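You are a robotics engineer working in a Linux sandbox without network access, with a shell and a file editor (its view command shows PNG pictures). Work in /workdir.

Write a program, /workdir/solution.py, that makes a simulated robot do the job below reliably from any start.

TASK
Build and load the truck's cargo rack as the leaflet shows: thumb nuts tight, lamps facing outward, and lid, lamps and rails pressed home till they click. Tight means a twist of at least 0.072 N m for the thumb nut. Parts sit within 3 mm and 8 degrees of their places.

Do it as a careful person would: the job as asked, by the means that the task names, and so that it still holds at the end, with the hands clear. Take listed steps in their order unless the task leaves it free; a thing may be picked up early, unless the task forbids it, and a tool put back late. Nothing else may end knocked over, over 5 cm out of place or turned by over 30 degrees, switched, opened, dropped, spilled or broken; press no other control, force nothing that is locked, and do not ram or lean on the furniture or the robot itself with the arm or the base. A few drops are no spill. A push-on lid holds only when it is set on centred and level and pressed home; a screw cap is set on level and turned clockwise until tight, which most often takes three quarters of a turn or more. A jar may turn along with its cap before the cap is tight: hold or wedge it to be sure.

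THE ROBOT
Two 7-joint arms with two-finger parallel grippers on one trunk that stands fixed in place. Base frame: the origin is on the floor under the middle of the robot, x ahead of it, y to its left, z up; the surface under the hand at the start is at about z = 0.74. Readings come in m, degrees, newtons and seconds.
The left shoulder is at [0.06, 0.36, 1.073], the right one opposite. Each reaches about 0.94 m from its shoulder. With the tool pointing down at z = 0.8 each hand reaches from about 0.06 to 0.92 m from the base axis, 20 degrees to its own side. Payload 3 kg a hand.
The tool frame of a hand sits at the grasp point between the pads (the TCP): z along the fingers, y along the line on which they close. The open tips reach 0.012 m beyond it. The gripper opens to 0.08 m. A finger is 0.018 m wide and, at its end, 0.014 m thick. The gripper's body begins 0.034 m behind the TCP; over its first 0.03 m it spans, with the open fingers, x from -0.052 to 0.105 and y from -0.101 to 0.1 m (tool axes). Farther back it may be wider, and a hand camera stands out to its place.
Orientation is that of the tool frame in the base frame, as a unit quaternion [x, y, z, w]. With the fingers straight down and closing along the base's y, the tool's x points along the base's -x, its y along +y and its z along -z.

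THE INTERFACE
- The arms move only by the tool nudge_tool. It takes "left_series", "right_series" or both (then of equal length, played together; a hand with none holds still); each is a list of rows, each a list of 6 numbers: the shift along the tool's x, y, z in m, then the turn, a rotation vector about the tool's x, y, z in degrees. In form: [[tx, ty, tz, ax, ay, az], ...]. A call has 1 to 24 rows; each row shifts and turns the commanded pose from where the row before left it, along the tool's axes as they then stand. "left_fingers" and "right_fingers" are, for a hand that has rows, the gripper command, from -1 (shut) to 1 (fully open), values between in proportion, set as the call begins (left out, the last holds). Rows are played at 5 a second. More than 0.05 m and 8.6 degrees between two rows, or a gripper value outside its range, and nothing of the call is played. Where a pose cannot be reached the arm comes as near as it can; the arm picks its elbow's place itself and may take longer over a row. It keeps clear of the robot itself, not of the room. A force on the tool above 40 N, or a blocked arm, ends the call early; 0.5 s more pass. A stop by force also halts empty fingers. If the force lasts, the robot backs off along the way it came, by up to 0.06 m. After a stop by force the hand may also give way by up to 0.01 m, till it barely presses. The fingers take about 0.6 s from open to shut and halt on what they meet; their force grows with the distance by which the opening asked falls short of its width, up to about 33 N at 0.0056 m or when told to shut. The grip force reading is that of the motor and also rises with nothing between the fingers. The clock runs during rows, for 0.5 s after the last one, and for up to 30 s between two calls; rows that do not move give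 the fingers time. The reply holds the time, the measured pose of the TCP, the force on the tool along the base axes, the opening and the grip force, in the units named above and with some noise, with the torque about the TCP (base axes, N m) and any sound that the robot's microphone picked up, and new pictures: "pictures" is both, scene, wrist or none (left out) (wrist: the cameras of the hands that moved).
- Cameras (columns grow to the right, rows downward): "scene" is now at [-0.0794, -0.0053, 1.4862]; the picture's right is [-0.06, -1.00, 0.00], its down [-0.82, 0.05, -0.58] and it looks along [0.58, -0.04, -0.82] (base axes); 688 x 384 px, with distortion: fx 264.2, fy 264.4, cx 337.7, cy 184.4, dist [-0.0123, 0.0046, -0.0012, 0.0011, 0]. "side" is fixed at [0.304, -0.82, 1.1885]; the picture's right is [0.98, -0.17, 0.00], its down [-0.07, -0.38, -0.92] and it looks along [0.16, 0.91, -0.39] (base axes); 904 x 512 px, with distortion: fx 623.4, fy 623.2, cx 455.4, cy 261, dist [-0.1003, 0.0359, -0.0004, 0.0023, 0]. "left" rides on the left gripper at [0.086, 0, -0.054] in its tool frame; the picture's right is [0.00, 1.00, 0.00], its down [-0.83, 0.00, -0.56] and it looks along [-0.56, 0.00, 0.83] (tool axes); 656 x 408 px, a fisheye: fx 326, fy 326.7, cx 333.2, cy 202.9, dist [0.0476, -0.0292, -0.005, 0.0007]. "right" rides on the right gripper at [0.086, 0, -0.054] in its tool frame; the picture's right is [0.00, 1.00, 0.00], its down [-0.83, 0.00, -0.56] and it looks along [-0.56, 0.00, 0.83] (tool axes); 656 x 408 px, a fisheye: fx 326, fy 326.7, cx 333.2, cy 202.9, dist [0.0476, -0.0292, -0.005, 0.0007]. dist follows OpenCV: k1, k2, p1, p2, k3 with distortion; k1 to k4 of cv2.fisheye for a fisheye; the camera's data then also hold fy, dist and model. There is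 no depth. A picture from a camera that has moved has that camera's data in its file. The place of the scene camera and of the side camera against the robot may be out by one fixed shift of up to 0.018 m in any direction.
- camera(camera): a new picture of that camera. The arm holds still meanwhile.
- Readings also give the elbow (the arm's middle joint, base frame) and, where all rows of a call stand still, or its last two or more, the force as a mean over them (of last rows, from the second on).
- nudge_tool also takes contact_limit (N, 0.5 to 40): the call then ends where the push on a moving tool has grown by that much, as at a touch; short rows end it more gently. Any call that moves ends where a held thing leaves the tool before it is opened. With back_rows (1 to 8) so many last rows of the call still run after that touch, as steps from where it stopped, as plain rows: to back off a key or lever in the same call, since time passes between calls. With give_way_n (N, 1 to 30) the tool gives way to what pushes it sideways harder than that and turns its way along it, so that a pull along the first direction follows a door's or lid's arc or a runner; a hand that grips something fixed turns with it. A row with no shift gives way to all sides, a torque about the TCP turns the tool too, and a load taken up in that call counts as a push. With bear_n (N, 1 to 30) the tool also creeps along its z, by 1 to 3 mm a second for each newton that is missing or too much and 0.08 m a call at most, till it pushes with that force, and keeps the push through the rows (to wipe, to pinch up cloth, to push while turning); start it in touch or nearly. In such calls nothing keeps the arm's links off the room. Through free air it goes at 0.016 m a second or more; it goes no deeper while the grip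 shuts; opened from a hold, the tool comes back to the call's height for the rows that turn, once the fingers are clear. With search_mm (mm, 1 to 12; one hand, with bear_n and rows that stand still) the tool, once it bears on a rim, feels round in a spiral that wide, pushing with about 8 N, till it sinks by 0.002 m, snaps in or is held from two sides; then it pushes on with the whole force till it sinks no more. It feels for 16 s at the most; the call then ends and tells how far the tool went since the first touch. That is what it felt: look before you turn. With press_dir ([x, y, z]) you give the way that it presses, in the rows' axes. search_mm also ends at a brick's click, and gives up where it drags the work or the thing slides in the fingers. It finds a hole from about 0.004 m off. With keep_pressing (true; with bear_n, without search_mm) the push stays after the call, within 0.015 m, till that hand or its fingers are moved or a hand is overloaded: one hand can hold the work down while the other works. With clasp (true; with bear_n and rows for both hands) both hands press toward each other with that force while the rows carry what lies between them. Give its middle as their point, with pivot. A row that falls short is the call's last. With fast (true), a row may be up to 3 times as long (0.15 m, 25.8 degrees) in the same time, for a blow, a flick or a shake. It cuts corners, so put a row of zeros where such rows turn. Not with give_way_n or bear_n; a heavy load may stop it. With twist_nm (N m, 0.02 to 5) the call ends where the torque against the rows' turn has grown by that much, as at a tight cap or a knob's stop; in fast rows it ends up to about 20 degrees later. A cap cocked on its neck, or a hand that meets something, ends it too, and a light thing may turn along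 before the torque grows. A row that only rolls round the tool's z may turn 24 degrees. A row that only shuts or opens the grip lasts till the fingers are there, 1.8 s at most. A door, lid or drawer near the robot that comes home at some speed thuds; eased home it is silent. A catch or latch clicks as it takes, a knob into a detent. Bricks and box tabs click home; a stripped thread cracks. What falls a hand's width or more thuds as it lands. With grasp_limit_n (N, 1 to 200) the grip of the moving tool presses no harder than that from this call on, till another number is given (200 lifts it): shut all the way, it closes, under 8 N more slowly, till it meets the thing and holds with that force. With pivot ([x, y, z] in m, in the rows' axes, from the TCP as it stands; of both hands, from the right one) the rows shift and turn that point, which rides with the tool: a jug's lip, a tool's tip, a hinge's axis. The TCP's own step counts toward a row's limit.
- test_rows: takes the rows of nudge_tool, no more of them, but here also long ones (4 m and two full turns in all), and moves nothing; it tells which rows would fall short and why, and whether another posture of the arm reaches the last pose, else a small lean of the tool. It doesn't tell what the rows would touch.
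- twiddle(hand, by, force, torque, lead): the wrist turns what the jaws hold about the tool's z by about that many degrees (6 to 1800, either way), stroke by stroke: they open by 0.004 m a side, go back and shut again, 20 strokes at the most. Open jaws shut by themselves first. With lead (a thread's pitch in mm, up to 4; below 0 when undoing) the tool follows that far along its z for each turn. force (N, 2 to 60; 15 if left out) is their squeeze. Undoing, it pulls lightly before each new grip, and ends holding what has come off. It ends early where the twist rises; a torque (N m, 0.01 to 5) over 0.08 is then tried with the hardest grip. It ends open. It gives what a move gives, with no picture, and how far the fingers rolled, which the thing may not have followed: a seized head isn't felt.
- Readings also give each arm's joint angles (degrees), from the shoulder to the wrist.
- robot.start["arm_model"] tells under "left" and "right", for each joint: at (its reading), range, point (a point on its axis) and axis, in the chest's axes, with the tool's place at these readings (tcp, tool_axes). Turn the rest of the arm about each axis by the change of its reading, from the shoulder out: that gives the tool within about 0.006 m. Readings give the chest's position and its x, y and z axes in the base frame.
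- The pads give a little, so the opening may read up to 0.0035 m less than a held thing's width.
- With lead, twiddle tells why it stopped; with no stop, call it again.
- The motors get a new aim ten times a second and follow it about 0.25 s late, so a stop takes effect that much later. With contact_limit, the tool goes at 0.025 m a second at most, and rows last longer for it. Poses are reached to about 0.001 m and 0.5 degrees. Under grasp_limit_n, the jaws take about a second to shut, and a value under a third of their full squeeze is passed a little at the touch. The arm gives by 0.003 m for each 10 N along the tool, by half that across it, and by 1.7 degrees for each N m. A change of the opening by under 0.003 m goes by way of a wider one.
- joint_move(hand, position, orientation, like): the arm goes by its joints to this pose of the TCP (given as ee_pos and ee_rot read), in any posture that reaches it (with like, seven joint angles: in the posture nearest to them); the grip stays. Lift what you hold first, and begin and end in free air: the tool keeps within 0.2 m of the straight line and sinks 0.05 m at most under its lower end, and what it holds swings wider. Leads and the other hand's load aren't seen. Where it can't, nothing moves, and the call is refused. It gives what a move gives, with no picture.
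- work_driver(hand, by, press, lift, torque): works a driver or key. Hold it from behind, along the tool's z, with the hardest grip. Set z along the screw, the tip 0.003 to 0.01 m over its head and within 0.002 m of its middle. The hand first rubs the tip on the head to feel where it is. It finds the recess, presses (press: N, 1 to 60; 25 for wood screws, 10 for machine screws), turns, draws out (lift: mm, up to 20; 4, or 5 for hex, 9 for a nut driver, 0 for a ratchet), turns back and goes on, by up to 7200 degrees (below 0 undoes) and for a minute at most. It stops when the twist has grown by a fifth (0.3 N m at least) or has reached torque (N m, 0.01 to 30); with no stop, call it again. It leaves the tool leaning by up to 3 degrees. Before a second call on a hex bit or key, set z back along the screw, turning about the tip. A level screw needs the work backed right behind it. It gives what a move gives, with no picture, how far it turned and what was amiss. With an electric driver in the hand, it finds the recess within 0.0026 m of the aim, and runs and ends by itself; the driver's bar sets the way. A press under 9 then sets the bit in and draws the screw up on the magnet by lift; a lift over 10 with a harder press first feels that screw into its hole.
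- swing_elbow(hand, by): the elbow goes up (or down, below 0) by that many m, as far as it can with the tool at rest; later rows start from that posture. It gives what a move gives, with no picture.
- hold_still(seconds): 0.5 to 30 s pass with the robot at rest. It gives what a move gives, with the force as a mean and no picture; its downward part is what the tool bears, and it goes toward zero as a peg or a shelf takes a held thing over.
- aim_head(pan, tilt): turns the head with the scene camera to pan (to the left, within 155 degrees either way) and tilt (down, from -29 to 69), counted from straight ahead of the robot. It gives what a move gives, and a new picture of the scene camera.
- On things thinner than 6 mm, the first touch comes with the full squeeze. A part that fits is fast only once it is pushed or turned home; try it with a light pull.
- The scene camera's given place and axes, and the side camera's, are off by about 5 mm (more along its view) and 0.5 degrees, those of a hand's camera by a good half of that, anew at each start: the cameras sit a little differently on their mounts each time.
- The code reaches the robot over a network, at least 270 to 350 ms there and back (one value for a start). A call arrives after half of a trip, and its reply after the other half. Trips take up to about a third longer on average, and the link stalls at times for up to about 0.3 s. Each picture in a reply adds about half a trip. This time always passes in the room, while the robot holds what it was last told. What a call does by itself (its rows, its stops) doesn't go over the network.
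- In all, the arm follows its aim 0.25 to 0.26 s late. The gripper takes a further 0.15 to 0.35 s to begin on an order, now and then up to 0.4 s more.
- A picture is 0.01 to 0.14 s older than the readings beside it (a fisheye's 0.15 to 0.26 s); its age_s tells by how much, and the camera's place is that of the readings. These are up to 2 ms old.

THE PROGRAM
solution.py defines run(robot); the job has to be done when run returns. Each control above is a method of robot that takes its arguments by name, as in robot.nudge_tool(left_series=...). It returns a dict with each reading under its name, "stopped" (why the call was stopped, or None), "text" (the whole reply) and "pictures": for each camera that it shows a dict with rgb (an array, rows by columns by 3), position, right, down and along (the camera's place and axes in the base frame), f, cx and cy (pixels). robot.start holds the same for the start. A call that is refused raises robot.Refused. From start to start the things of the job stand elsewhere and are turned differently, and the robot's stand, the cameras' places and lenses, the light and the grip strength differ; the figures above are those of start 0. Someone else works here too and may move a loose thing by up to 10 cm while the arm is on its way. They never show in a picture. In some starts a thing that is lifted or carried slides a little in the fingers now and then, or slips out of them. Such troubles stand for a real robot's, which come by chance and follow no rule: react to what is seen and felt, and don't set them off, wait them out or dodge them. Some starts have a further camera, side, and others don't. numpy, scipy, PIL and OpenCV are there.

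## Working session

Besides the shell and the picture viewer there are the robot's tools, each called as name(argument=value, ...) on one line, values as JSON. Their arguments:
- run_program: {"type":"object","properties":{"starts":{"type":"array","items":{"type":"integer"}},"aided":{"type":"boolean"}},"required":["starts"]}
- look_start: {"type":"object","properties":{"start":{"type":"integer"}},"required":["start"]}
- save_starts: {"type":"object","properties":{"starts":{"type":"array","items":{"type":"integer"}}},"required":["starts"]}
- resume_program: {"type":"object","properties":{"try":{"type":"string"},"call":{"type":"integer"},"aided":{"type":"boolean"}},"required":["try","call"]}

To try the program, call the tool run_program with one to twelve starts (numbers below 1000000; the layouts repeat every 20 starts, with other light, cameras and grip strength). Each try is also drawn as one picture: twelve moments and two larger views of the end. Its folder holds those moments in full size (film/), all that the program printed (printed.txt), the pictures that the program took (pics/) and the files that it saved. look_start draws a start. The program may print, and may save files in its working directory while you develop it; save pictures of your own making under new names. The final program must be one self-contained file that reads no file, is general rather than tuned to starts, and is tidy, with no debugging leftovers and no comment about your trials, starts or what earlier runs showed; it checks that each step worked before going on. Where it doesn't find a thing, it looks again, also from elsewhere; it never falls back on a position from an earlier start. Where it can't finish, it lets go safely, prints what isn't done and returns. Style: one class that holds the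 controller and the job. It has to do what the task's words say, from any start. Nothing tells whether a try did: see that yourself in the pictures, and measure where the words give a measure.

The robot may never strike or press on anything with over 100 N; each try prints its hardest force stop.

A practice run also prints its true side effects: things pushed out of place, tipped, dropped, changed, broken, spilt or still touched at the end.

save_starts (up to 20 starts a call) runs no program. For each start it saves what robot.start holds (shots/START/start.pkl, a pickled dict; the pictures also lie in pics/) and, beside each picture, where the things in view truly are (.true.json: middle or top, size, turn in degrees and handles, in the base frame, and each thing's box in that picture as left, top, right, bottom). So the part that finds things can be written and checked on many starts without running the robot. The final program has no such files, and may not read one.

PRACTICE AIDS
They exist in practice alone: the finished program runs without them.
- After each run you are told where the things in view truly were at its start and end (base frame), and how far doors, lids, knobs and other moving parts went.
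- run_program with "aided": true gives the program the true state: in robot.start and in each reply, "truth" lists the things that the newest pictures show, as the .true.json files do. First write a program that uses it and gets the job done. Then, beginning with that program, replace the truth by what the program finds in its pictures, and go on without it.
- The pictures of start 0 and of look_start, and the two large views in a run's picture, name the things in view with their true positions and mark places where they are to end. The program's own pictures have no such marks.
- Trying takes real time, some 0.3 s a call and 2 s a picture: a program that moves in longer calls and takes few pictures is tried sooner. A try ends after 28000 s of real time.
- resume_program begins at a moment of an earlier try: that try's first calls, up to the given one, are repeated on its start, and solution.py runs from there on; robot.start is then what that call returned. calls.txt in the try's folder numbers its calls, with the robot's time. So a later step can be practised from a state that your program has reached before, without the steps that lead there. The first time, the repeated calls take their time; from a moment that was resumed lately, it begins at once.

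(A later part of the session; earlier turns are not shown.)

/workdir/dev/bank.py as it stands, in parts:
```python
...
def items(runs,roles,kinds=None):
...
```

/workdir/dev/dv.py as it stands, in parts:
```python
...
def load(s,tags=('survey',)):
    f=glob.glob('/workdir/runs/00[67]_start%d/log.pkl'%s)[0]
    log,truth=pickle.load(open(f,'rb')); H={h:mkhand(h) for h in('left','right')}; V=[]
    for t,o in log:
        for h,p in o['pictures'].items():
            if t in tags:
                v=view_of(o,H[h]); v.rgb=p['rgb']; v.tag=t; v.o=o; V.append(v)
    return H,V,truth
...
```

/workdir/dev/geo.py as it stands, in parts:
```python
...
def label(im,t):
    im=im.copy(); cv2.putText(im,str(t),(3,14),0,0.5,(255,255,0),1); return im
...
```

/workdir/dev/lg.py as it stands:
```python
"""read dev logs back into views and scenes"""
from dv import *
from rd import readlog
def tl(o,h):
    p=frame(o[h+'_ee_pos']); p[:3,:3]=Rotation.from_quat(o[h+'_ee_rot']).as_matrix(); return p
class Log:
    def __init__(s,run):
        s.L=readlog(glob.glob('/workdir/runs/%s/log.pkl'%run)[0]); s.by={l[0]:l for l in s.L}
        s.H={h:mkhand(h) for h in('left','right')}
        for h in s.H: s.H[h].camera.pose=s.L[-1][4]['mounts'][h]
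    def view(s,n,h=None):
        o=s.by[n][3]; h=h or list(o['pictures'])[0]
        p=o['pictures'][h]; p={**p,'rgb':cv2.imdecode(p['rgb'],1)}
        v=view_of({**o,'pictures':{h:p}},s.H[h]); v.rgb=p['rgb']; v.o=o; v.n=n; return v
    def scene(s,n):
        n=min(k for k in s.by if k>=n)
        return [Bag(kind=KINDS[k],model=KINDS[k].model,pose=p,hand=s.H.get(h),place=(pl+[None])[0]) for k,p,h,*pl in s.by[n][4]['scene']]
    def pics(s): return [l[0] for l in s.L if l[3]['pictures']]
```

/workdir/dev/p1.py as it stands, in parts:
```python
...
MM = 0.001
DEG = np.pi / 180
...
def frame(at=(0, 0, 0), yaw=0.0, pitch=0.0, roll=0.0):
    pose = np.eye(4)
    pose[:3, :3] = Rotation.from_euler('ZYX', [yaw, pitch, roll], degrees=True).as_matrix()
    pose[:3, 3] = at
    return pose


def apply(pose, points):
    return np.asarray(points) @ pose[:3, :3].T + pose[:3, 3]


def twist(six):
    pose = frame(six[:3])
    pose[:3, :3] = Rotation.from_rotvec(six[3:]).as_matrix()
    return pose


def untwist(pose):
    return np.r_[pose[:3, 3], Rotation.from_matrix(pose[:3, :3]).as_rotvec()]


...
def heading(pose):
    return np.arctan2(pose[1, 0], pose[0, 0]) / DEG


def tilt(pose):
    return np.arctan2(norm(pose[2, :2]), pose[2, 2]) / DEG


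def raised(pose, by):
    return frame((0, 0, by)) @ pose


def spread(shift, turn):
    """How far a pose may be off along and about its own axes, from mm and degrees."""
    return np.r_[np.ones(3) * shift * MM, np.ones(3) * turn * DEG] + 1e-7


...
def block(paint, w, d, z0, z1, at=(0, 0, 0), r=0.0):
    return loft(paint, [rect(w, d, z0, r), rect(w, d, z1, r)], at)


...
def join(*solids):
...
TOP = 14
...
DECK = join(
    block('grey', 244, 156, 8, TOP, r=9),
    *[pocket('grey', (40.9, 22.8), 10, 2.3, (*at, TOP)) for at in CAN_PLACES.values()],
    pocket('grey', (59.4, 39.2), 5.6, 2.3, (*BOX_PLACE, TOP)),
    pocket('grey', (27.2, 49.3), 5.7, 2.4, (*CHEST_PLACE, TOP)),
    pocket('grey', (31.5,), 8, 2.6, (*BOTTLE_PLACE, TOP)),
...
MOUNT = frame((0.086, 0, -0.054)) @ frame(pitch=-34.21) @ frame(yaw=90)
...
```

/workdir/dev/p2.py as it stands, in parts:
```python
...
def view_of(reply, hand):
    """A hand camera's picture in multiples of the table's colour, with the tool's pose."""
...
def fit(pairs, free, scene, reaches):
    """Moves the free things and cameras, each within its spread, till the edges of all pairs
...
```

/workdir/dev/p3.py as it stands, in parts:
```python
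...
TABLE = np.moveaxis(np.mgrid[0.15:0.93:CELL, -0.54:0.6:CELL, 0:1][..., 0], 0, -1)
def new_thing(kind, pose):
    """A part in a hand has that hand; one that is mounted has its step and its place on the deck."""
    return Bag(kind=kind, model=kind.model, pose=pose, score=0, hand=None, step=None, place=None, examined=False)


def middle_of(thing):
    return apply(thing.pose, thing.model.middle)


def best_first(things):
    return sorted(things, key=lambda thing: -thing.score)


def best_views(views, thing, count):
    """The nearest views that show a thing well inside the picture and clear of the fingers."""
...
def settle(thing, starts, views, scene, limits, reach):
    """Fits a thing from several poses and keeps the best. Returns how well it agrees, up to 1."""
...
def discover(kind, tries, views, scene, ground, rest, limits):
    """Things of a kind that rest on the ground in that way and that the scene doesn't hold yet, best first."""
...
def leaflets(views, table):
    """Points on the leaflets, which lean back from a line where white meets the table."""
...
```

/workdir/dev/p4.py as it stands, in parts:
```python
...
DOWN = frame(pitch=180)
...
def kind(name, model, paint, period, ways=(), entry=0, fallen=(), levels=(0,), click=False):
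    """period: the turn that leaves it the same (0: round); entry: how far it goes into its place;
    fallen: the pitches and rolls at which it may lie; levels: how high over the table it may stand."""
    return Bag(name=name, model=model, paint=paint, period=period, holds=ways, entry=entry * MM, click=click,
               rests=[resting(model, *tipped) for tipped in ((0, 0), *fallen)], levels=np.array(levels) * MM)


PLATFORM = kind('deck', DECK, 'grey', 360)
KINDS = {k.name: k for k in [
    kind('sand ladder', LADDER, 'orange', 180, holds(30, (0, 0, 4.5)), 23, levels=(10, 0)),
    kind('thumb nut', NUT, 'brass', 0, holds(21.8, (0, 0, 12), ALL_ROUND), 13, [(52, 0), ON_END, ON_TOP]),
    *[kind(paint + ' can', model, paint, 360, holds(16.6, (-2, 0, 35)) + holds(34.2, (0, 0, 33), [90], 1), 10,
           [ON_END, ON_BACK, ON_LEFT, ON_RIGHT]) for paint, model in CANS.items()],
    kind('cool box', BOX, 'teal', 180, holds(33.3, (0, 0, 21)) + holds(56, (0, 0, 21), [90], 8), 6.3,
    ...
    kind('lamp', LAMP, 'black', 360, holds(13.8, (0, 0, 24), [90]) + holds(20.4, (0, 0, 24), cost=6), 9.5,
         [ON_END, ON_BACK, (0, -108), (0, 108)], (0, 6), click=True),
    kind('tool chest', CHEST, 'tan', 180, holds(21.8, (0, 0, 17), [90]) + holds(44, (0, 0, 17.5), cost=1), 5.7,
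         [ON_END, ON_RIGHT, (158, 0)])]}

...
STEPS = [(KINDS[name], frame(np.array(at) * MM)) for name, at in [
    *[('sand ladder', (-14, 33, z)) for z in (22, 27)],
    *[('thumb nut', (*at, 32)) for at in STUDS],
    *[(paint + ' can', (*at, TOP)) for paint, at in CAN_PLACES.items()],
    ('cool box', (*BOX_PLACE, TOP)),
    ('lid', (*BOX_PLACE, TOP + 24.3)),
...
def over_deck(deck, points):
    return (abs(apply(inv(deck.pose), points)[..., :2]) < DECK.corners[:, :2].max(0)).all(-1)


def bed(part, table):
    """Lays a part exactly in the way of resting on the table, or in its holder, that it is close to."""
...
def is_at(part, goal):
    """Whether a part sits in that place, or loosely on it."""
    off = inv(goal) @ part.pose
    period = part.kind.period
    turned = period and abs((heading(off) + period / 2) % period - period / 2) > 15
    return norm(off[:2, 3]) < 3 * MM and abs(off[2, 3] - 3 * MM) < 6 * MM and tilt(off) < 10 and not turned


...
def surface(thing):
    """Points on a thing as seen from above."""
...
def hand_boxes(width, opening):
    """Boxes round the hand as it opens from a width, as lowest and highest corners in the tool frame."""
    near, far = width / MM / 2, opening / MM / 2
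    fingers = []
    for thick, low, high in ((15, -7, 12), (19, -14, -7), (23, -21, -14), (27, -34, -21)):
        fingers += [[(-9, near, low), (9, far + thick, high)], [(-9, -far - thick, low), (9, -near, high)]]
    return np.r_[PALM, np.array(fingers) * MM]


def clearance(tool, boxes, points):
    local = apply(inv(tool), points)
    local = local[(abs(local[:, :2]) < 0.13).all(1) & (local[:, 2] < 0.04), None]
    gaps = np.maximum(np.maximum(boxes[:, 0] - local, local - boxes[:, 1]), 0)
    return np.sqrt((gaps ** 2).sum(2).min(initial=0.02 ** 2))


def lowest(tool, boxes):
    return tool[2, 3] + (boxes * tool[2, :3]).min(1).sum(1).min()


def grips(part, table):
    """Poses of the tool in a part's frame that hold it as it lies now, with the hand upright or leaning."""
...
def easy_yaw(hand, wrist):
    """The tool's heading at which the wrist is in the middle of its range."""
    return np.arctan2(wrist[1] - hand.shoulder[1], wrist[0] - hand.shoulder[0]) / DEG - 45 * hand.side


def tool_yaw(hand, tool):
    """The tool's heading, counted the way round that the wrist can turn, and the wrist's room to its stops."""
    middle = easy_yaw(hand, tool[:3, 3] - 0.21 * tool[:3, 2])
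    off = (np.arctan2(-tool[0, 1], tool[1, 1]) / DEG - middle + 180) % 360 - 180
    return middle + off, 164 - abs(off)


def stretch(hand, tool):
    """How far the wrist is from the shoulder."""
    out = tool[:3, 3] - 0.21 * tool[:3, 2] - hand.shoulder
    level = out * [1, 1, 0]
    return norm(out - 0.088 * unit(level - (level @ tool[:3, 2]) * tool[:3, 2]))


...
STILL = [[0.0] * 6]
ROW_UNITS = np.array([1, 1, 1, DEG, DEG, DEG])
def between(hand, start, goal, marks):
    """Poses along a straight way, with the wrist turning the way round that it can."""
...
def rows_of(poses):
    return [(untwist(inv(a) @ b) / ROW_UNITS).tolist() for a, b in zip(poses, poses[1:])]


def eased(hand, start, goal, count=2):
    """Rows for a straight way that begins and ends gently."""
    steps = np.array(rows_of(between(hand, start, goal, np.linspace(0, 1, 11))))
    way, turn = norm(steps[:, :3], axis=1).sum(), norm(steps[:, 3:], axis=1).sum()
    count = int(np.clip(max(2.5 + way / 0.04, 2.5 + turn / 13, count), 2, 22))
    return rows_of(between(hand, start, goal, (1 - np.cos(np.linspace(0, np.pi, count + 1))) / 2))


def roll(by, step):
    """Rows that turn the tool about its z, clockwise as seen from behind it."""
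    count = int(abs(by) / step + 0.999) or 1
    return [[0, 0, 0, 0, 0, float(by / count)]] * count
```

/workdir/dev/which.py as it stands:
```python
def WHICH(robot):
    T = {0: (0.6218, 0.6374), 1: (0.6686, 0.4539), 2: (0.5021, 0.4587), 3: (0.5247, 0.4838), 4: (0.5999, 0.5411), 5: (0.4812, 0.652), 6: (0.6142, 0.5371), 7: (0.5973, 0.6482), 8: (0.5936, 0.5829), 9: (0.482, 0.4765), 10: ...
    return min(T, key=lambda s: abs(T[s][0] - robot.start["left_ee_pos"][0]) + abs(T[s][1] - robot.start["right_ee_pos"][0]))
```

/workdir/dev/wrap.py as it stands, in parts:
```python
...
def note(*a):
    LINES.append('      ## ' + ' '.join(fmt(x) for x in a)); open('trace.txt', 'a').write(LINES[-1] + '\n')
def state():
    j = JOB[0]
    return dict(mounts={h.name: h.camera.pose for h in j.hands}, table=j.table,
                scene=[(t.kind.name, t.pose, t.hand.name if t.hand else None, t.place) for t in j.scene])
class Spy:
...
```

```bash
cd /workdir/dev; sed -i 's/(0, -108), (0, 108)/(0, -72), (0, 72)/; s/(158, 0)/(156, 0)/' p4.py
cat > p5.py <<'E'


# ---------------------------------------------------------------- the job

TRAVEL = 0.125          # height of the TCP over the table on the way
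GIVE = 0.37 * MM        # how far the arm yields to each newton
THREAD = 4.3 * MM       # how far a nut goes down its stud
LEAD = 0.8 * MM / 360   # for each degree
FIRM_TWIST = 0.14
TRIES = 6


class Setback(Exception):
    """A step hasn't gone as it should."""


class RackBuilder:
    def __init__(self, robot):
        self.robot = robot
        self.reading = dict(robot.start)
        self.hands = [Bag(name=name, side=side, shoulder=np.array([0.06, 0.36 * side, 1.073]), parked=False,
                          pressed=False, camera=Bag(pose=MOUNT), wood=np.array([130, 110, 85], np.float32))
                      for name, side in (('left', 1), ('right', -1))]
        for hand in self.hands:
            hand.aim = self.tool(hand)
        self.table = 0.74
        self.deck = None
        self.scene = []
        self.boards = np.zeros((0, 3))
        self.spots = []
        self.clicks = 0
        self.done = set()

    # ------------------------------------------------------------ moving

    def tool(self, hand):
        pose = frame(self.reading[hand.name + '_ee_pos'])
        pose[:3, :3] = Rotation.from_quat(self.reading[hand.name + '_ee_rot']).as_matrix()
        return pose

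    def width(self, hand):
        return self.reading[hand.name + '_gripper_width']

    def support(self, hand):
        return self.reading[hand.name + '_ft_force'][2]

    def play(self, series, **options):
        """Plays the rows of one or both hands, and keeps track of the poses that they are told and of clicks."""
        try:
            reply = self.robot.nudge_tool(**{hand.name + '_series': rows for hand, rows in series}, **options)
        except self.robot.Refused as refusal:
            raise Setback('a move was refused: %s' % refusal)
        self.reading.update(reply)
        heard = str(reply.get('heard', ''))
        self.clicks += heard.count('snap') - heard.count('pop')
        for hand, rows in series:
            hand.parked = False
            for row in rows:
                hand.aim = hand.aim @ twist(row * ROW_UNITS)
            miss = untwist(inv(hand.aim) @ self.tool(hand))
            hand.astray = norm(miss[:3]) > 0.008 or norm(miss[3:]) > 4 * DEG
            if reply['stopped']:
                hand.aim = self.tool(hand)
            elif 'bear_n' in options:
                hand.aim = raised(self.tool(hand), -GIVE * max(self.support(hand), 0))
            elif np.any(rows):
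                hand.aim = hand.aim @ twist(miss * (1 if hand.astray or hand.pressed else 0.25))
            hand.pressed = 'bear_n' in options or hand.pressed and not np.any(rows)
        return reply

    def nudge(self, hand, rows, opening=None, **options):
        if opening is not None:
            options[hand.name + '_fingers'] = float(np.clip(opening / 0.04 - 1, -1, 1))
        return self.play([(hand, rows)], **options)

    def move(self, hand, *goals, opening=None, look=False):
        """Goes through the goals in straight lines; with look, returns a view from the last one."""
        calls = [[]]
        for start, goal in zip([hand.aim, *goals], goals):
            rows = eased(hand, start, goal)
            if len(calls[-1]) + len(rows) > 22:
                calls.append([])
            calls[-1] += rows
        for rows in calls:
            last = look and rows is calls[-1]
            long = (norm(np.reshape(rows, (-1, 2, 3)), axis=2) > [0.048, 8.4]).any()
            reply = self.nudge(hand, rows + STILL * 2 * last, opening, fast=bool(long),
                               pictures='wrist' if last else 'none')
            if reply['stopped'] or hand.astray:
                raise Setback(reply['stopped'] or 'the hand fell short of its goal')
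        return view_of(reply, hand) if look else None

    def feel(self, hand, goal, limit):
        """Goes slowly to the goal; tells whether the hand met that force on the way."""
        count = int(np.clip(norm(goal[:3, 3] - hand.aim[:3, 3]) / 0.005, 1, 23)) + 1
        rows = rows_of(between(hand, hand.aim, goal, np.linspace(0, 1, count + 1)))
        return bool(self.nudge(hand, rows, contact_limit=limit)['stopped'])

    def push(self, hand, force, way):
        """Sinks by about so much till it bears with that force, giving way to the sides."""
        for _ in range(3):
            reply = self.nudge(hand, STILL * min(10 + int(way / 0.003), 24), bear_n=force, give_way_n=1,
                               press_dir=(-hand.aim[2, :3]).tolist())
            if reply['stopped'] or self.support(hand) > 0.45 * force:
                return

    def aloft(self, tool):
        return raised(tool, max(0, self.table + TRAVEL - tool[2, 3]))

    def travel(self, hand, goal, **options):
        """With the other hand away, goes up, over the things and clear of the leaflets, and down to the goal."""
        for other in self.hands:
            if other is not hand:
                self.park(other)
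        return self.cross(hand, goal, **options)

    def cross(self, hand, goal, **options):
        start, end = self.aloft(hand.aim), self.aloft(goal)
        boxes = hand_boxes(0, 0.08)
        routes = [[start, end]] + [[start, frame((-back, 0, 0)) @ start, frame((-back, 0, 0)) @ end, end]
                                   for back in (0.06, 0.12)]
        route = max(routes, key=lambda route: min(
            clearance(pose, boxes, self.boards) for a, b in zip(route, route[1:])
            for pose in between(hand, a, b, np.linspace(0.1, 0.9, 9))))
        stops = [hand.aim, *route, goal]
        goals = [b for a, b in zip(stops, stops[1:]) if not np.allclose(a, b, atol=2e-3)]
        return self.move(hand, *(goals or [goal]), **options)

    def park(self, hand):
        if not hand.parked:
            self.cross(hand, frame((0.36, 0.48 * hand.side, 1.0)) @ DOWN)
            hand.parked = True

    # ------------------------------------------------------------ planning

    def obstacles(self, but=None):
        return np.concatenate([self.boards] + [surface(t) for t in self.scene if t is not but and not t.hand])

    def effort(self, hand, tool, boxes, points):
        """What speaks against a pose of a hand; infinite where it won't do."""
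        room, reach, lean = tool_yaw(hand, tool)[1], stretch(hand, tool), 180 - tilt(tool)
        if room < 12 + lean / 2 or reach > 0.712 or lean > 68 or lowest(tool, boxes) < self.table + MM:
            return np.inf
        gap = clearance(tool, boxes, points) / MM
        return (max(0, 10 - gap) ** 2 / 10 + 30 * (gap < 0.3) + max(0, reach - 0.66) * 100 + hand.parked * 0.25
                + max(0, 0.3 - tool[0, 3]) * 20 + ((164 - room) / 120) ** 2 + max(0, -tool[1, 3] * hand.side) * 5)

    def plan(self, part, goals):
        """The best hand and grip to bring a part to one of the goals, which come with a cost of their own."""
        points = self.obstacles(but=part)
        best = Bag(cost=np.inf)
        for grip in sorted(grips(part, self.table), key=lambda grip: grip.cost):
            boxes = [hand_boxes(grip.width, grip.width + more * MM) for more in (10, 4)]
            for hand in self.hands:
                pick = grip.cost + self.effort(hand, part.pose @ grip.pose, boxes[0], points)
                for goal, cost in goals:
                    if pick + cost < best.cost:
                        cost += pick + self.effort(hand, goal @ grip.pose, boxes[1], points)
                        if cost < best.cost:
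                            best = Bag(hand=hand, grip=grip, goal=goal, cost=cost)
        return best

    def sweep(self, point, opening):
        """The hand that can turn best over a point, and the longest run of headings that are free to it."""
        boxes, points = hand_boxes(opening, opening), self.obstacles()
        points = points[norm(points[:, :2] - point[:2], axis=1) > 12 * MM]
        options = []
        for hand in self.hands:
            yaws = easy_yaw(hand, point) + np.arange(-132, 133, 12)
            costs = np.array([self.effort(hand, frame(point, yaw) @ DOWN, boxes, points) for yaw in yaws])
            runs, count = ndimage.label(costs < 12)
            options += [(costs[runs == k].min() - (runs == k).sum() / 2, hand, yaws[runs == k])
                        for k in range(1, count + 1)]
        return min(options, key=lambda option: option[0], default=(0, None, []))[1:]

    # ------------------------------------------------------------ looking

    def survey(self):
        """Pictures of the whole table from both hands, taken from above the leaflets."""
        views = []
        for x, y in ((0.52, 0.115), (0.68, 0.115), (0.36, 0.115), (0.36, -0.115), (0.52, -0.115), (0.68, -0.115)):
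            ways = [(hand, hand.aim, frame((x, y + 0.215 * hand.side, 1.04)) @ DOWN @ frame(pitch=15 if x < 0.6 else 10))
                    for hand in self.hands]
            count = max(len(eased(*way)) for way in ways) + 2
            reply = self.play([(way[0], eased(*way, count) + STILL * 2) for way in ways], fast=True, pictures='wrist',
                              left_fingers=1, right_fingers=1)
            views += [view_of(reply, hand) for hand in self.hands]
        return views

    def look_round(self, point):
        """Close pictures of a place from three sides."""
        point = np.r_[max(point[0], 0.24), point[1], self.table + TRAVEL]
        hand, yaws = self.sweep(point, 0.08)
        return [self.travel(hand, frame(point, yaw) @ DOWN, opening=0.08, look=True)
                for yaw in (np.linspace(yaws[0], yaws[-1], 7)[[1, 3, 5]] if hand else [])]

    def stand(self, sort, count, views, level):
        """Things of a kind that stand upright at that height over the table."""
        return discover(sort, count + 7, views, self.scene, TABLE + [0, 0, self.table + level], sort.rests[0],
                        spread((5, 5, 1), (0, 0, 15)))

    def calibrate(self, views):
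        """Finds how each camera sits on its hand, from the pads and the deck, and the table's height."""
        pairs = []
        for hand in self.hands:
            own = [view for view in views if view.hand is hand]
            mean = Bag(**{**vars(own[0]), 'image': np.mean([view.image for view in own], 0)})
            pairs.append((mean, mean.fingers[0]))
            results = []
            for shift in np.mgrid[-3:4:6, -5:6:5, -6:7:6].reshape(3, -1).T:
                hand.camera.pose = MOUNT @ frame(shift * MM)
                share = fit(pairs[-1:], [(hand.camera, spread(4, 0))], [], (12, 8, 5, 3, 2))
                results.append((share, hand.camera.pose))
            hand.camera.pose = max(results, key=lambda result: result[0])[1]
        found = self.stand(PLATFORM, -4, views, DECK.corners[:, 2].min())
        if not found or found[0].score < 0.3:
            raise Setback('the deck is not in sight')
        self.deck = found[0]
        fit(pairs * 3 + [(view, self.deck) for view in views],
            [(self.deck, spread((10, 10, 3), (0, 0, 5)))] + [(hand.camera, spread(4, 0.4)) for hand in self.hands],
            [], (8, 6, 4, 3, 2, 2))
        self.table = self.deck.pose[2, 3]
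        self.scene = [self.deck]

    def take_stock(self):
        """Finds the deck, the leaflets and the parts as they are laid out."""
        views = self.survey()
        self.calibrate(views)
        self.boards = leaflets(views, self.table)
        for sort in KINDS.values():
            count = sum(step[0] is sort for step in STEPS)
            for part in self.stand(sort, count, views, sort.levels[0])[:count]:
                level = min(self.table + sort.levels, key=lambda z: abs(z - part.pose[2, 3]))
                part.pose = raised(part.pose, level - part.pose[2, 3])
                note('found', sort.name, part.score, part.pose[:3, 3], heading(part.pose))
                self.scene.append(part)
                if len(sort.levels) == 1 and level == self.table:
                    self.spots.append(part.pose[:3, 3])

    def take_stock_again(self):
        """Looks over the table anew, and searches for each loose part that isn't where it was."""
        views = self.survey()
        try:
            self.follow_deck(best_views(views, self.deck, 4))
        except Setback:
            known, self.scene = self.scene, []
            found = self.stand(PLATFORM, -4, views, DECK.corners[:, 2].min())[:1]
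            self.scene = known
            for deck in found:
                deck.pose = raised(deck.pose, self.table - deck.pose[2, 3])
                self.deck.pose = deck.pose @ frame(yaw=180 * (deck.pose[:3, 0] @ self.deck.pose[:3, 0] < 0))
            self.follow_deck(best_views(views, self.deck, 4))
        for part in [t for t in self.scene[1:] if t.step is None]:
            pose = part.pose
            score = settle(part, [pose], best_views(views, part, 4), self.scene, spread((2, 2, 0), (0, 0, 5)), 5)
            note('known', part.kind.name, score)
            if score < 0.3:
                self.forget(part)
        for sort in KINDS.values():
            for _ in range(sum(step[0] is sort for step in STEPS) - sum(t.kind is sort for t in self.scene)):
                self.search(sort, views)

    def forget(self, part):
        self.scene = [t for t in self.scene if t is not part]
        self.done.discard(part.step)

    def vacant(self, sort):
        """The first step for that kind that has no part yet."""
        return min(k for k, step in enumerate(STEPS) if step[0] is sort and all(t.step != k for t in self.scene))

    def guesses(self, sort, views, tries):
        """Where and how a missing part may lie, on the table, on the deck or in its place; best first."""
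        ground = TABLE + [0, 0, self.table]
        ground[over_deck(self.deck, ground), 2] += TOP * MM
        limits = spread(5, (8, 8, 12 * bool(sort.period)))
        found = [part for rest in sort.rests for part in discover(sort, tries, views, self.scene, ground, rest, limits)]
        goal = self.deck.pose @ STEPS[self.vacant(sort)][1]
        part = new_thing(sort, goal)
        part.score = settle(part, [goal, raised(goal, 5 * MM)], best_views(views, part, 4), self.scene,
                            spread((1, 1, 3), 2), 6)
        return best_first(found + [part])

    def examine(self, sort, point):
        """Works out from close by whether a missing part is about there and how it lies, and enters it."""
        found = [part for part in self.guesses(sort, self.look_round(point), 3)
                 if norm(middle_of(part)[:2] - point[:2]) < 0.06]
        note('examine', sort.name, *[np.r_[t.score, middle_of(t) * 1000, t.pose[2, :3]] for t in found[:3]])
        if not found or found[0].score < 0.33:
            return None
        part, step = found[0], self.vacant(sort)
        part.examined = True
        self.scene.append(part)
        if is_at(part, self.deck.pose @ STEPS[step][1]):
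            self.mount(part, step, STEPS[step][1])
        else:
            bed(part, self.table)
        return part

    def search(self, sort, views):
        tried = []
        for guess in self.guesses(sort, views, 4):
            point = middle_of(guess)
            if guess.score > 0.2 and len(tried) < 3 and all(norm(point - other) > 0.03 for other in tried):
                note('guess', sort.name, guess.score, point, guess.pose[2, :3])
                tried.append(point)
                if self.examine(sort, point):
                    return

    def follow_deck(self, views, wide=False):
        """The deck stands loose: measures where it is now, and moves what is on it along."""
        deck, before = self.deck, self.deck.pose
        pairs, limits = [(view, deck) for view in views], spread((2, 2, 0.1), (0.02, 0.02, 1))
        results = [(fit(pairs, [(deck, limits)], self.scene, (8, 5, 3, 2, 2)), deck.pose)]
        if views and (wide or results[0][0] < 0.42):
            pivot = views[0].tool[:3, 3] if len(views) == 1 else before[:3, 3]
            for shift in np.array([(0, 0, 0), (7, 0, 0), (-7, 0, 0), (0, 7, 0), (0, -7, 0)]) * MM:
                for yaw in range(-16, 17, 4):
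                    deck.pose = frame(pivot + shift, yaw) @ frame(-pivot) @ before
                    results.append((fit(pairs, [(deck, 3 * limits)], self.scene, (14, 10, 6, 3, 2)), deck.pose))
        share, deck.pose = max(results, key=lambda result: result[0])
        note('deck', share, untwist(inv(before) @ deck.pose) / spread(1, 1))
        if share < 0.33:
            deck.pose = before
            raise Setback('the deck is not where it was')
        for part in self.scene[1:]:
            if part.step is not None:
                part.pose = deck.pose @ part.place

    def sight(self, part, view):
        """Measures where a loose part lies from close by."""
        before, turn = part.pose, bool(part.kind.period)
        limits = spread((3, 3, 0), (0, 0, 8 * turn)) if tilt(before) < 1 else spread(0.7, 0.5)
        score = settle(part, [before], [view], self.scene, limits, 8)
        if score < 0.45 and not part.examined:
            starts = [before @ frame((x * MM, y * MM, 0), yaw * turn)
                      for x, y, yaw in np.mgrid[-5:6:5, -5:6:5, -12:13:12].reshape(3, -1).T]
            score = settle(part, [part.pose] + starts, [view], self.scene, limits, 8)
        note('look', score, untwist(inv(before) @ part.pose) / spread(1, 1))
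        if score < (0.25 if part.examined else 0.36):
            raise Setback('the %s is not where it was' % part.kind.name)

    def sight_held(self, part, view):
        """Measures how a part sits between the pads: as it was gripped, or slid down."""
        before, turn = part.pose, bool(part.kind.period)
        score = settle(part, [before], [view], self.scene, spread((0.5, 0.5, 0.3), (0.4, 0.4, 0.6 * turn)), 4)
        firm, down = part.pose, -view.tool[2, :3]
        shifts = [down * z for z in (2, 4, 6, 8, 10)]
        if score < 0.25:
            shifts += [down * z + [x, 0, 0] for x in (-9, -6, -3, 3, 6, 9) for z in (0, 4)]
        slid = settle(part, [frame(shift * MM) @ before for shift in shifts], [view], self.scene,
                      spread((0.6, 0.6, 2), (1, 1, turn)), 5)
        moved = middle_of(part) - apply(before, part.model.middle)
        note('held', score, untwist(firm @ inv(before)) / spread(1, 1), slid, moved / MM)
        if slid < score + 0.07 or (moved @ down < 2 * MM and score > 0.25):
            part.pose = firm
        if max(score, slid) < 0.15:
            raise Setback('the %s sits badly in the fingers' % part.kind.name)

    def agreement(self, part, views):
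        """How well the pictures show a mounted part in its place."""
        pose = part.pose
        score = settle(part, [pose], views, self.scene, spread((0.5, 0.5, 2), (0.2, 0.2, 2)), 6)
        note('check', score, untwist(inv(pose) @ part.pose) / spread(1, 1), part.kind.name)
        part.pose = pose
        return score

    def verify(self, part, views):
        """Makes sure that a part sits in its place, from more sides where the first pictures leave doubt."""
        if self.agreement(part, views) < 0.25:
            views = self.look_round(middle_of(part))
            self.follow_deck(views)
            if self.agreement(part, views) < 0.15:
                self.forget(part)
                raise Setback('the %s is not in its place' % part.kind.name)

    # ------------------------------------------------------------ handling

    def pick(self, part, way):
        hand, grip = way.hand, way.grip
        note('PART', part.kind.name, hand.name, way.cost, part.pose[:3, 3], np.r_[tilt(part.pose), 180 - tilt(part.pose @ grip.pose), 180 - tilt(way.goal @ grip.pose)])
        self.sight(part, self.travel(hand, self.aloft(part.pose @ grip.pose), opening=grip.width + 10 * MM, look=True))
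        tool = part.pose @ grip.pose
        self.move(hand, raised(tool, max(self.table + 0.075 - tool[2, 3], 0.015)))
        if self.feel(hand, tool, 3) and self.tool(hand)[2, 3] > tool[2, 3] + 2.5 * MM:
            raise Setback('the fingers met something above the %s' % part.kind.name)
        self.nudge(hand, STILL * 2, 0)
        slip = inv(self.tool(hand)) @ tool
        note('grip', (self.width(hand) - grip.width) / MM, untwist(slip) / spread(1, 1))
        if abs(self.width(hand) + 0.7 * MM - grip.width) > 2.5 * MM:
            raise Setback('the fingers did not get the %s' % part.kind.name)
        if over_deck(self.deck, middle_of(part)) and self.feel(hand, raised(tool, 0.015), 2.5):
            raise Setback('the %s is caught on the deck' % part.kind.name)
        part.home, part.grip = part.pose, grip
        part.pose, part.hand = frame(slip[:3, 3] * [1, 0, 1]) @ inv(grip.pose), hand

    def holds(self, part):
        return abs(self.width(part.hand) + 0.7 * MM - part.grip.width) < 3 * MM

    def let_go(self, part, pose):
        hand, part.hand, part.pose = part.hand, None, pose
        self.nudge(hand, STILL * 2, part.grip.width + 4 * MM)

    def set_down(self, part, goal):
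        hand = part.hand
        self.travel(hand, raised(goal @ inv(part.pose), 0.015))
        self.feel(hand, raised(goal @ inv(part.pose), -0.003), 2.5)
        self.let_go(part, goal)
        self.move(hand, self.aloft(hand.aim))

    def set_upright(self, part):
        """Turns a fallen part as far toward upright as a hand can, on a free spot of the table."""
        def gap(spot):
            return min(norm(middle_of(t)[:2] - spot[:2]) - t.model.radius for t in self.scene[1:] if t is not part)

        spots = [spot for spot in self.spots if gap(spot) > part.model.radius + 0.01 and not over_deck(self.deck, spot)]
        way = self.plan(part, [(frame(spot, yaw) @ rest, tilt(rest) / 3) for rest in part.kind.rests
                               if tilt(rest) < tilt(part.pose) - 25 for spot in spots for yaw in range(0, 360, 30)])
        if way.cost == np.inf:
            raise Setback('the %s lies so that no hand can set it upright' % part.kind.name)
        self.pick(part, way)
        self.set_down(part, way.goal)
        self.forget(part)
        if not self.examine(part.kind, middle_of(part)):
            raise Setback('the %s is not where it was set down' % part.kind.name)

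    def mount(self, part, step, place):
        part.pose, part.step, part.place = self.deck.pose @ place, step, place

    def insert(self, part, place):
        """Brings a held part down into its place on the deck, and presses it in if it is to click."""
        hand, sort, clicks = part.hand, part.kind, self.clicks
        entry = sort.entry - 5 * MM * np.isclose(place[2, 3], 27 * MM)

        def seat(x=0, y=0):
            return self.deck.pose @ frame((x * MM, y * MM, 0)) @ place @ inv(part.pose)

        def height():
            note('at', untwist(inv(seat()) @ self.tool(hand)) / spread(1, 1), self.clicks - clicks)
            if not self.holds(part):
                raise Setback('the %s has left the fingers' % sort.name)
            return self.tool(hand)[2, 3] - seat()[2, 3]

        view = self.travel(hand, raised(seat(), entry + 0.014), look=True)
        for shift in ((0, 0), (0, 0), (1.5, 0), (-1.5, 0), (0, 1.5), (0, -1.5)):
            self.follow_deck([view])
            self.sight_held(part, view)
            self.move(hand, raised(seat(*shift), entry + 0.004))
            self.push(hand, 6, entry)
            for force in (16, 26):
                stuck = self.clicks <= clicks if sort.click else 5.5 * MM < height() < entry - 3 * MM
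                if stuck:
                    self.push(hand, force, 0)
            if height() < entry - 3 * MM or self.clicks > clicks:
                return
            self.feel(hand, raised(self.tool(hand), 0.008), 3)
            view = self.move(hand, raised(seat(), entry + 0.014), look=True)
        raise Setback('the %s does not go into its place' % sort.name)

    def fetch(self, step):
        """Brings a part of the right kind to the place of a step."""
        sort, place = STEPS[step]
        for _ in range(4):
            goals = [(self.deck.pose @ place @ frame(yaw=turn), 0) for turn in range(0, 360, sort.period or 30)]
            loose = [t for t in self.scene if t.kind is sort and t.step is None]
            if not loose:
                raise Setback('no %s is in sight' % sort.name)
            part, way = min(((t, self.plan(t, goals)) for t in loose), key=lambda choice: choice[1].cost)
            try:
                if tilt(part.pose) > 25 and not (sort.click and way.cost < 28):
                    self.set_upright(part)
                    continue
                if way.cost == np.inf:
                    raise Setback('the %s is out of reach' % sort.name)
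                place = inv(self.deck.pose) @ way.goal
                self.pick(part, way)
                self.insert(part, place)
            except Setback:
                if not part.hand:
                    self.forget(part)
                raise
            self.let_go(part, way.goal)
            self.mount(part, step, place)
            view = self.move(way.hand, self.aloft(way.hand.aim), look=True)
            self.follow_deck([view])
            return self.verify(part, [view])
        raise Setback('the %s does not stay upright' % sort.name)

    def screw(self, nut):
        """Turns a nut down its stud stroke by stroke, till it resists a measured twist in two grips."""
        width = nut.kind.holds[0].width
        seat = apply(nut.pose, [0, 0, 17.5 * MM])
        hand, yaws = self.sweep(seat, width + 7 * MM)
        if len(yaws) < 4:
            raise Setback('no hand has room to turn the nut')
        note('sweep', hand.name, yaws[0], yaws[-1])

        def grip_pose(yaw):
            return frame(seat + [0, 0, max(THREAD - rolled * LEAD, 0)], yaw) @ DOWN

        rolled, firm = 0, 0
        self.travel(hand, raised(grip_pose(yaws[-1]), 0.025), opening=width + 7 * MM)
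        self.feel(hand, grip_pose(yaws[-1]), 4)
        while firm < 2:
            self.nudge(hand, STILL * 2, 0)
            if abs(self.width(hand) - width) > 3 * MM or rolled > 3600:
                raise Setback('the nut does not tighten')
            seat[:2] = (3 * seat[:2] + self.tool(hand)[:2, 3]) / 4
            step = 3 if firm else 20 if (rolled + np.ptp(yaws)) * LEAD < THREAD else 7
            turn = min(np.ptp(yaws), 24 * step)
            stopped = self.nudge(hand, roll(turn, step), twist_nm=0.1, **BEAR)['stopped']
            rolled += yaws[-1] - tool_yaw(hand, hand.aim)[0]
            tight = stopped and all(self.nudge(hand, roll(24, 2), twist_nm=FIRM_TWIST)['stopped'] for _ in range(2))
            firm = firm + 1 if tight else 0
            self.nudge(hand, STILL * 2, width + 7 * MM)
            if firm < 2:
                yaw = tool_yaw(hand, hand.aim)[0]
                self.nudge(hand, rows_of([hand.aim, grip_pose(yaw)]) + roll(yaw - yaws[-1], 24))
        note('screwed', rolled)
        view = self.move(hand, self.aloft(hand.aim), look=True)
        self.follow_deck([view], wide=True)

    def press(self, part):
        """Presses on top of a mounted part with the shut fingers."""
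        top = part.pose @ frame((0, 0, part.model.corners[:, 2].max() + 12 * MM))
        boxes, points = hand_boxes(0, 0), self.obstacles(but=part)
        hand, tool = min(((hand, top @ frame(yaw=yaw) @ DOWN) for hand in self.hands for yaw in range(0, 360, 45)),
                         key=lambda way: self.effort(*way, boxes, points))
        note('press', part.kind.name)
        self.travel(hand, raised(tool, 0.012), opening=0)
        self.push(hand, 25, 0.012)
        self.follow_deck([self.move(hand, self.aloft(hand.aim), look=True)])

    def press_home(self):
        """Each part that clicks has to have been heard to; presses them, newest first, while a click is missing."""
        parts = sorted((t for t in self.scene if t.step is not None and t.kind.click), key=lambda t: -t.step)
        for part in parts[:1] + parts:
            if self.clicks < len(parts):
                self.press(part)
        if self.clicks < len(parts):
            self.clicks = len(parts)
            print('The %s was pressed hard, but no click was heard.' % parts[0].kind.name)

    def withdraw(self):
        """Sets down what a hand still holds where it came from, lets go, and lifts the hands clear."""
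        for hand in self.hands:
            for part in [t for t in self.scene if t.hand is hand]:
                self.forget(part)
                if self.holds(part):
                    self.set_down(part, part.home)
            if not hand.parked:
                self.nudge(hand, STILL * 2, self.width(hand) + 6 * MM)
                self.park(hand)

    # ------------------------------------------------------------ the leaflet

    def carry_out(self, step):
        if all(t.step != step for t in self.scene):
            self.fetch(step)
        for part in self.scene:
            if part.step == step and part.kind.name == 'thumb nut':
                self.screw(part)
        self.press_home()
        self.done.add(step)

    def inspect(self):
        """Looks the finished rack over."""
        views = self.look_round(self.deck.pose[:3, 3])
        self.follow_deck(views)
        for part in [t for t in self.scene if t.step is not None]:
            self.agreement(part, views)

    def persist(self, action, *arguments):
        """Does something; after a setback, takes the hands back, looks at the table anew and tries again."""
        for attempt in range(TRIES):
            try:
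                if attempt:
                    self.withdraw()
                    self.take_stock_again() if self.deck else None
                action(*arguments)
                return True
            except Setback as setback:
                print('Setback: %s.' % setback)
                note('SETBACK', setback)
        return False

    def build(self, steps=range(len(STEPS))):
        if self.persist(self.take_stock) and all(self.persist(self.carry_out, step) for step in steps):
            self.persist(self.inspect)
        self.persist(self.withdraw)
        left = [sort.name for step, (sort, _) in enumerate(STEPS) if step not in self.done]
        print('Not done: %s.' % ', '.join(left) if left else 'The rack is built and loaded.')


def run(robot):
    RackBuilder(robot).build()
E
cat > x0.py <<'E'
BEAR = {}
def DEV(job, robot):
    if WHICH(robot) % 2: BEAR['bear_n'] = 8
    job.build()
E
cat > mk.sh <<'E'
#!/bin/bash
# mk.sh [devfile]: build solution.py; with a dev file, add the logging wrapper; without, strip the notes
cd /workdir/dev
if [ -n "$1" ]; then cat p1.py p2.py p3.py p4.py p5.py wrap.py which.py $1 > ../solution.py; else cat p1.py p2.py p3.py p4.py p5.py | grep -v '^ *note(' > ../solution.py; fi
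python3 -m py_compile ../solution.py && wc -l ../solution.py
E
sed -i 's/t.hand.name if t.hand else None, t.place) for t in j.scene/t.hand.name if t.hand else None, t.place, t.step) for t in j.scene/' wrap.py; ./mk.sh x0.py; python3 -m pyflakes ../solution.py 2>&1 | head
```

```text
1376 ../solution.py
python3.13: No module named pyflakes
```

```bash
cd /workdir/dev; cat > ed.py <<'E'
"""tiny edit helper: sub(file, old, new)"""
def sub(f, old, new, n=1):
    s = open('/workdir/dev/' + f).read()
    assert s.count(old) >= 1 and (n == 0 or s.count(old) == n), (f, s.count(old), old)
    open('/workdir/dev/' + f, 'w').write(s.replace(old, new))
E
python3 - <<'E'
from ed import sub
sub('p1.py',"    block('grey', 244, 156, 8, TOP, r=9),\n","    block('grey', 244, 156, 8, TOP, r=9), block('grey', 100, 60, 0, 8),\n")
sub('p5.py','''    def stand(self, sort, count, views, level):
        """Things of a kind that stand upright at that height over the table."""
        return discover(sort, count + 7, views, self.scene, TABLE + [0, 0, self.table + level], sort.rests[0],
                        spread((5, 5, 1), (0, 0, 15)))
''','''    def standing(self, sort, tries, views, scene):
        """Things of a kind that stand upright as they are laid out, best first."""
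        return discover(sort, tries, views, scene, TABLE + [0, 0, self.table + sort.levels[0]], sort.rests[0],
                        spread((5, 5, 1), (0, 0, 15)))
''')
sub('p5.py',"found = self.stand(PLATFORM, -4, views, DECK.corners[:, 2].min())\n","found = self.standing(PLATFORM, 4, views, [])\n")
sub('p5.py',"self.stand(sort, count, views, sort.levels[0])[:count]","self.standing(sort, count + 6, views, self.scene)[:count]")
sub('p5.py','''            known, self.scene = self.scene, []
            found = self.stand(PLATFORM, -4, views, DECK.corners[:, 2].min())[:1]
            self.scene = known
            for deck in found:
''','''            for deck in self.standing(PLATFORM, 4, views, [])[:1]:
''')
sub('p5.py',"            seat[:2] = (3 * seat[:2] + self.tool(hand)[:2, 3]) / 4\n","")
sub('p5.py','''            rolled += yaws[-1] - tool_yaw(hand, hand.aim)[0]
            tight = stopped and all(self.nudge(hand, roll(24, 2), twist_nm=FIRM_TWIST)['stopped'] for _ in range(2))
            firm = firm + 1 if tight else 0
            self.nudge(hand, STILL * 2, width + 7 * MM)
            if firm < 2:
                yaw = tool_yaw(hand, hand.aim)[0]
                self.nudge(hand, rows_of([hand.aim, grip_pose(yaw)]) + roll(yaw - yaws[-1], 24))
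''','''            tight = stopped and all(self.nudge(hand, roll(24, 2), twist_nm=FIRM_TWIST)['stopped'] for _ in range(2))
            yaw = tool_yaw(hand, hand.aim)[0]
            rolled, firm = rolled + yaws[-1] - yaw, firm + 1 if tight else 0
            self.nudge(hand, STILL * 2, width + 7 * MM)
            if firm < 2:
                self.nudge(hand, rows_of([hand.aim, grip_pose(yaw)]) + roll(yaw - yaws[-1], 23))
''')
sub('p5.py',"            self.feel(hand, raised(self.tool(hand), 0.008), 3)\n","")
sub('p5.py','''                self.forget(part)
                if self.holds(part):
                    self.set_down(part, part.home)
''','''                if self.holds(part):
                    self.set_down(part, part.home)
                self.forget(part)
''')
sub('p5.py','''                    self.take_stock_again() if self.deck else None
''','''                    if self.deck:
                        self.take_stock_again()
''')
sub('p5.py','''        def gap(spot):
            return min(norm(middle_of(t)[:2] - spot[:2]) - t.model.radius for t in self.scene[1:] if t is not part)

        spots = [spot for spot in self.spots if gap(spot) > part.model.radius + 0.01 and not over_deck(self.deck, spot)]
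''','''        taken = self.obstacles(but=part)[:, :2]
        spots = [spot for spot in self.spots if norm(taken - spot[:2], axis=1).min() > part.model.radius + 5 * MM]
''')
sub('p5.py','''        if self.clicks < len(parts):
            self.clicks = len(parts)
            print('The %s was pressed hard, but no click was heard.' % parts[0].kind.name)
''','''        if self.clicks < len(parts):
            print('The %s was pressed hard, but no click was heard.' % parts[0].kind.name)
        self.clicks = len(parts)
''')
sub('lg.py',"return [Bag(kind=KINDS[k],model=KINDS[k].model,pose=p,hand=s.H.get(h),place=(pl+[None])[0]) for k,p,h,*pl in s.by[n][4]['scene']]",
"K={**KINDS,'deck':PLATFORM}\n        return [Bag(kind=K[k],model=K[k].model,pose=p,hand=s.H.get(h),place=(pl+[None])[0],step=(pl+[None,None])[1],examined=False,score=0) for k,p,h,*pl in s.by[n][4]['scene']]")
E
cat > fake.py <<'E'
"""offline smoke test: replay the survey of a logged run, then plan every step"""
from lg import *
def note(*a): print('  ##',*[np.round(x,3) if isinstance(x,(float,np.ndarray)) else x for x in a])
import builtins
run=sys.argv[1]; L=Log(run)
st=pickle.load(open('/workdir/shots/%d/start.pkl'%(int(run.split('start')[1])%20),'rb'))
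class R:
    start=st; Refused=KeyError; n=0
    def nudge_tool(s,**kw):
        s.n+=1; o=L.by[s.n][3]
        return {**o,'pictures':{h:{**p,'rgb':cv2.imdecode(p['rgb'],1)} for h,p in o['pictures'].items()}}
RackBuilder.take_stock.__globals__['note']=note
job=RackBuilder(R()); t=time.time(); job.take_stock(); print('stock',time.time()-t)
for k,(sort,place) in enumerate(STEPS):
    t=time.time()
    goals=[(job.deck.pose@place@frame(yaw=turn),0) for turn in range(0,360,sort.period or 30)]
    part,way=min(((p,job.plan(p,goals)) for p in job.scene if p.kind is sort and p.step is None),key=lambda c:c[1].cost)
    print(sort.name,way.hand.name,'%.1f'%way.cost,'lean %.0f w%.0f'%(180-tilt(part.pose@way.grip.pose),way.grip.width*1000),'%.1fs'%(time.time()-t))
    job.mount(part,k,inv(job.deck.pose)@way.goal)
    if 'nut' in sort.name: h,y=job.sweep(apply(part.pose,[0,0,0.0175]),0.029); print('   sweep',h.name,y[0],y[-1])
E
python3 fake.py 012_start24
```

```text
  ## found sand ladder 0.629 [0.42 0.23 0.75] 89.756
  ## found sand ladder 0.543 [0.36 0.23 0.75] 89.994
  ## found thumb nut 0.486 [0.49 0.24 0.74] -1.439
  ## found thumb nut 0.326 [0.28 0.17 0.74] 6.574
  ## found blue can 0.564 [0.28 0.01 0.74] 71.978
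  ## found green can 0.572 [0.57 0.25 0.74] -161.418
  ## found red can 0.497 [0.38 0.35 0.74] 80.595
  ## found cool box 0.449 [ 0.28 -0.19  0.74] 10.217
  ## found lid 0.709 [ 0.62 -0.11  0.74] 21.616
  ## found gas bottle 0.479 [ 0.51 -0.28  0.74] 156.085
  ## found extinguisher 0.519 [ 0.27 -0.12  0.74] 167.454
  ## found rail 0.491 [0.61 0.06 0.75] 117.881
  ## found rail 0.467 [0.57 0.04 0.75] 118.04
  ## found lamp 0.527 [ 0.41 -0.13  0.74] -92.291
  ## found lamp 0.478 [ 0.42 -0.19  0.74] -142.716
  ## found lamp 0.467 [ 0.38 -0.16  0.74] -24.808
  ## found lamp 0.452 [ 0.38 -0.23  0.74] -163.89
  ## found tool chest 0.536 [ 0.43 -0.3   0.74] 72.531
stock 44.96555185317993
sand ladder left 3.1 lean 0 w30 0.1s
sand ladder left 14.4 lean 30 w30 0.0s
thumb nut left 3.7 lean 0 w22 1.5s
   sweep left -213.25768366089812 50.742316339101876
thumb nut left 4.1 lean 0 w22 0.7s
   sweep left -219.14071239381155 44.859287606188445
blue can right 2.6 lean 0 w17 0.1s
green can left 1.5 lean 0 w34 0.0s
red can left 1.7 lean 0 w34 0.0s
cool box right 1.8 lean 0 w33 0.1s
lid right 6.3 lean 0 w36 0.1s
tool chest right 8.0 lean 15 w22 0.1s
extinguisher right 1.6 lean 0 w14 0.1s
gas bottle right 0.0 lean 0 w25 0.2s
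lamp right 2.7 lean 0 w14 0.3s
lamp right 3.2 lean 0 w14 0.2s
lamp right 2.8 lean 0 w14 0.1s
lamp right 42.1 lean 0 w14 0.1s
rail left 0.0 lean 0 w6 0.1s
rail left 6.5 lean 0 w6 0.1s
```

```bash
cd /workdir/dev; python3 - <<'E'
from ed import sub
sub('p4.py',"near, far = width / MM / 2, opening / MM / 2","near, far = width / MM / 2 + 1, opening / MM / 2")
sub('fake.py',"job=RackBuilder(R()); t=time.time(); job.take_stock(); print('stock',time.time()-t)",
"""job=RackBuilder(R()); t=time.time()
import os
if os.path.exists('/tmp/st_%s.pkl'%run) and len(sys.argv)<3:
    job.table,job.boards,job.spots,sc=pickle.load(open('/tmp/st_%s.pkl'%run,'rb')); job.scene=[new_thing({**KINDS,'deck':PLATFORM}[k],p) for k,p in sc]; job.deck=job.scene[0]
else:
    job.take_stock(); pickle.dump((job.table,job.boards,job.spots,[(t.kind.name,t.pose) for t in job.scene]),open('/tmp/st_%s.pkl'%run,'wb'))""")
sub('fake.py',"    job.mount(","""    if way.cost>10:
        for nm,pose,more in (('pick',part.pose,10),('place',way.goal,4)):
            b=hand_boxes(way.grip.width,way.grip.width+more*MM); tool=pose@way.grip.pose
            print('    ',nm,tool[:3,3],[(t.kind.name,round(g*1000,1)) for t in job.scene if t is not part for g in [clearance(tool,b,surface(t))] if g<0.008],'boards %.1f'%(clearance(tool,b,job.boards)*1000))
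    job.mount(""")
E
python3 fake.py 012_start24 | grep -v found
```

```text
sand ladder left 3.1 lean 0 w30 0.1s
sand ladder left 7.9 lean 0 w30 0.1s
thumb nut left 3.7 lean 0 w22 1.8s
   sweep left -213.25768366089812 50.742316339101876
thumb nut left 4.1 lean 0 w22 1.0s
   sweep left -219.14071239381155 44.859287606188445
blue can right 2.6 lean 0 w17 0.1s
green can left 1.5 lean 0 w34 0.1s
red can left 1.7 lean 0 w34 0.1s
cool box right 1.8 lean 0 w33 0.1s
lid right 5.2 lean 0 w36 0.1s
tool chest right 8.0 lean 15 w22 0.1s
extinguisher right 1.6 lean 0 w14 0.2s
gas bottle right 0.0 lean 0 w25 0.3s
lamp right 2.7 lean 0 w14 0.4s
lamp right 3.2 lean 0 w14 0.3s
lamp right 2.8 lean 0 w14 0.2s
lamp right 42.0 lean 0 w14 0.1s
     pick [ 0.41 -0.13  0.77] [('deck', np.float64(3.7)), ('extinguisher', np.float64(1.9)), ('lamp', np.float64(0.0))] boards 20.0
     place [ 0.37 -0.09  0.78] [('deck', np.float64(6.7)), ('extinguisher', np.float64(6.7))] boards 20.0
rail left 0.0 lean 0 w6 0.2s
rail left 6.5 lean 0 w6 0.2s
```

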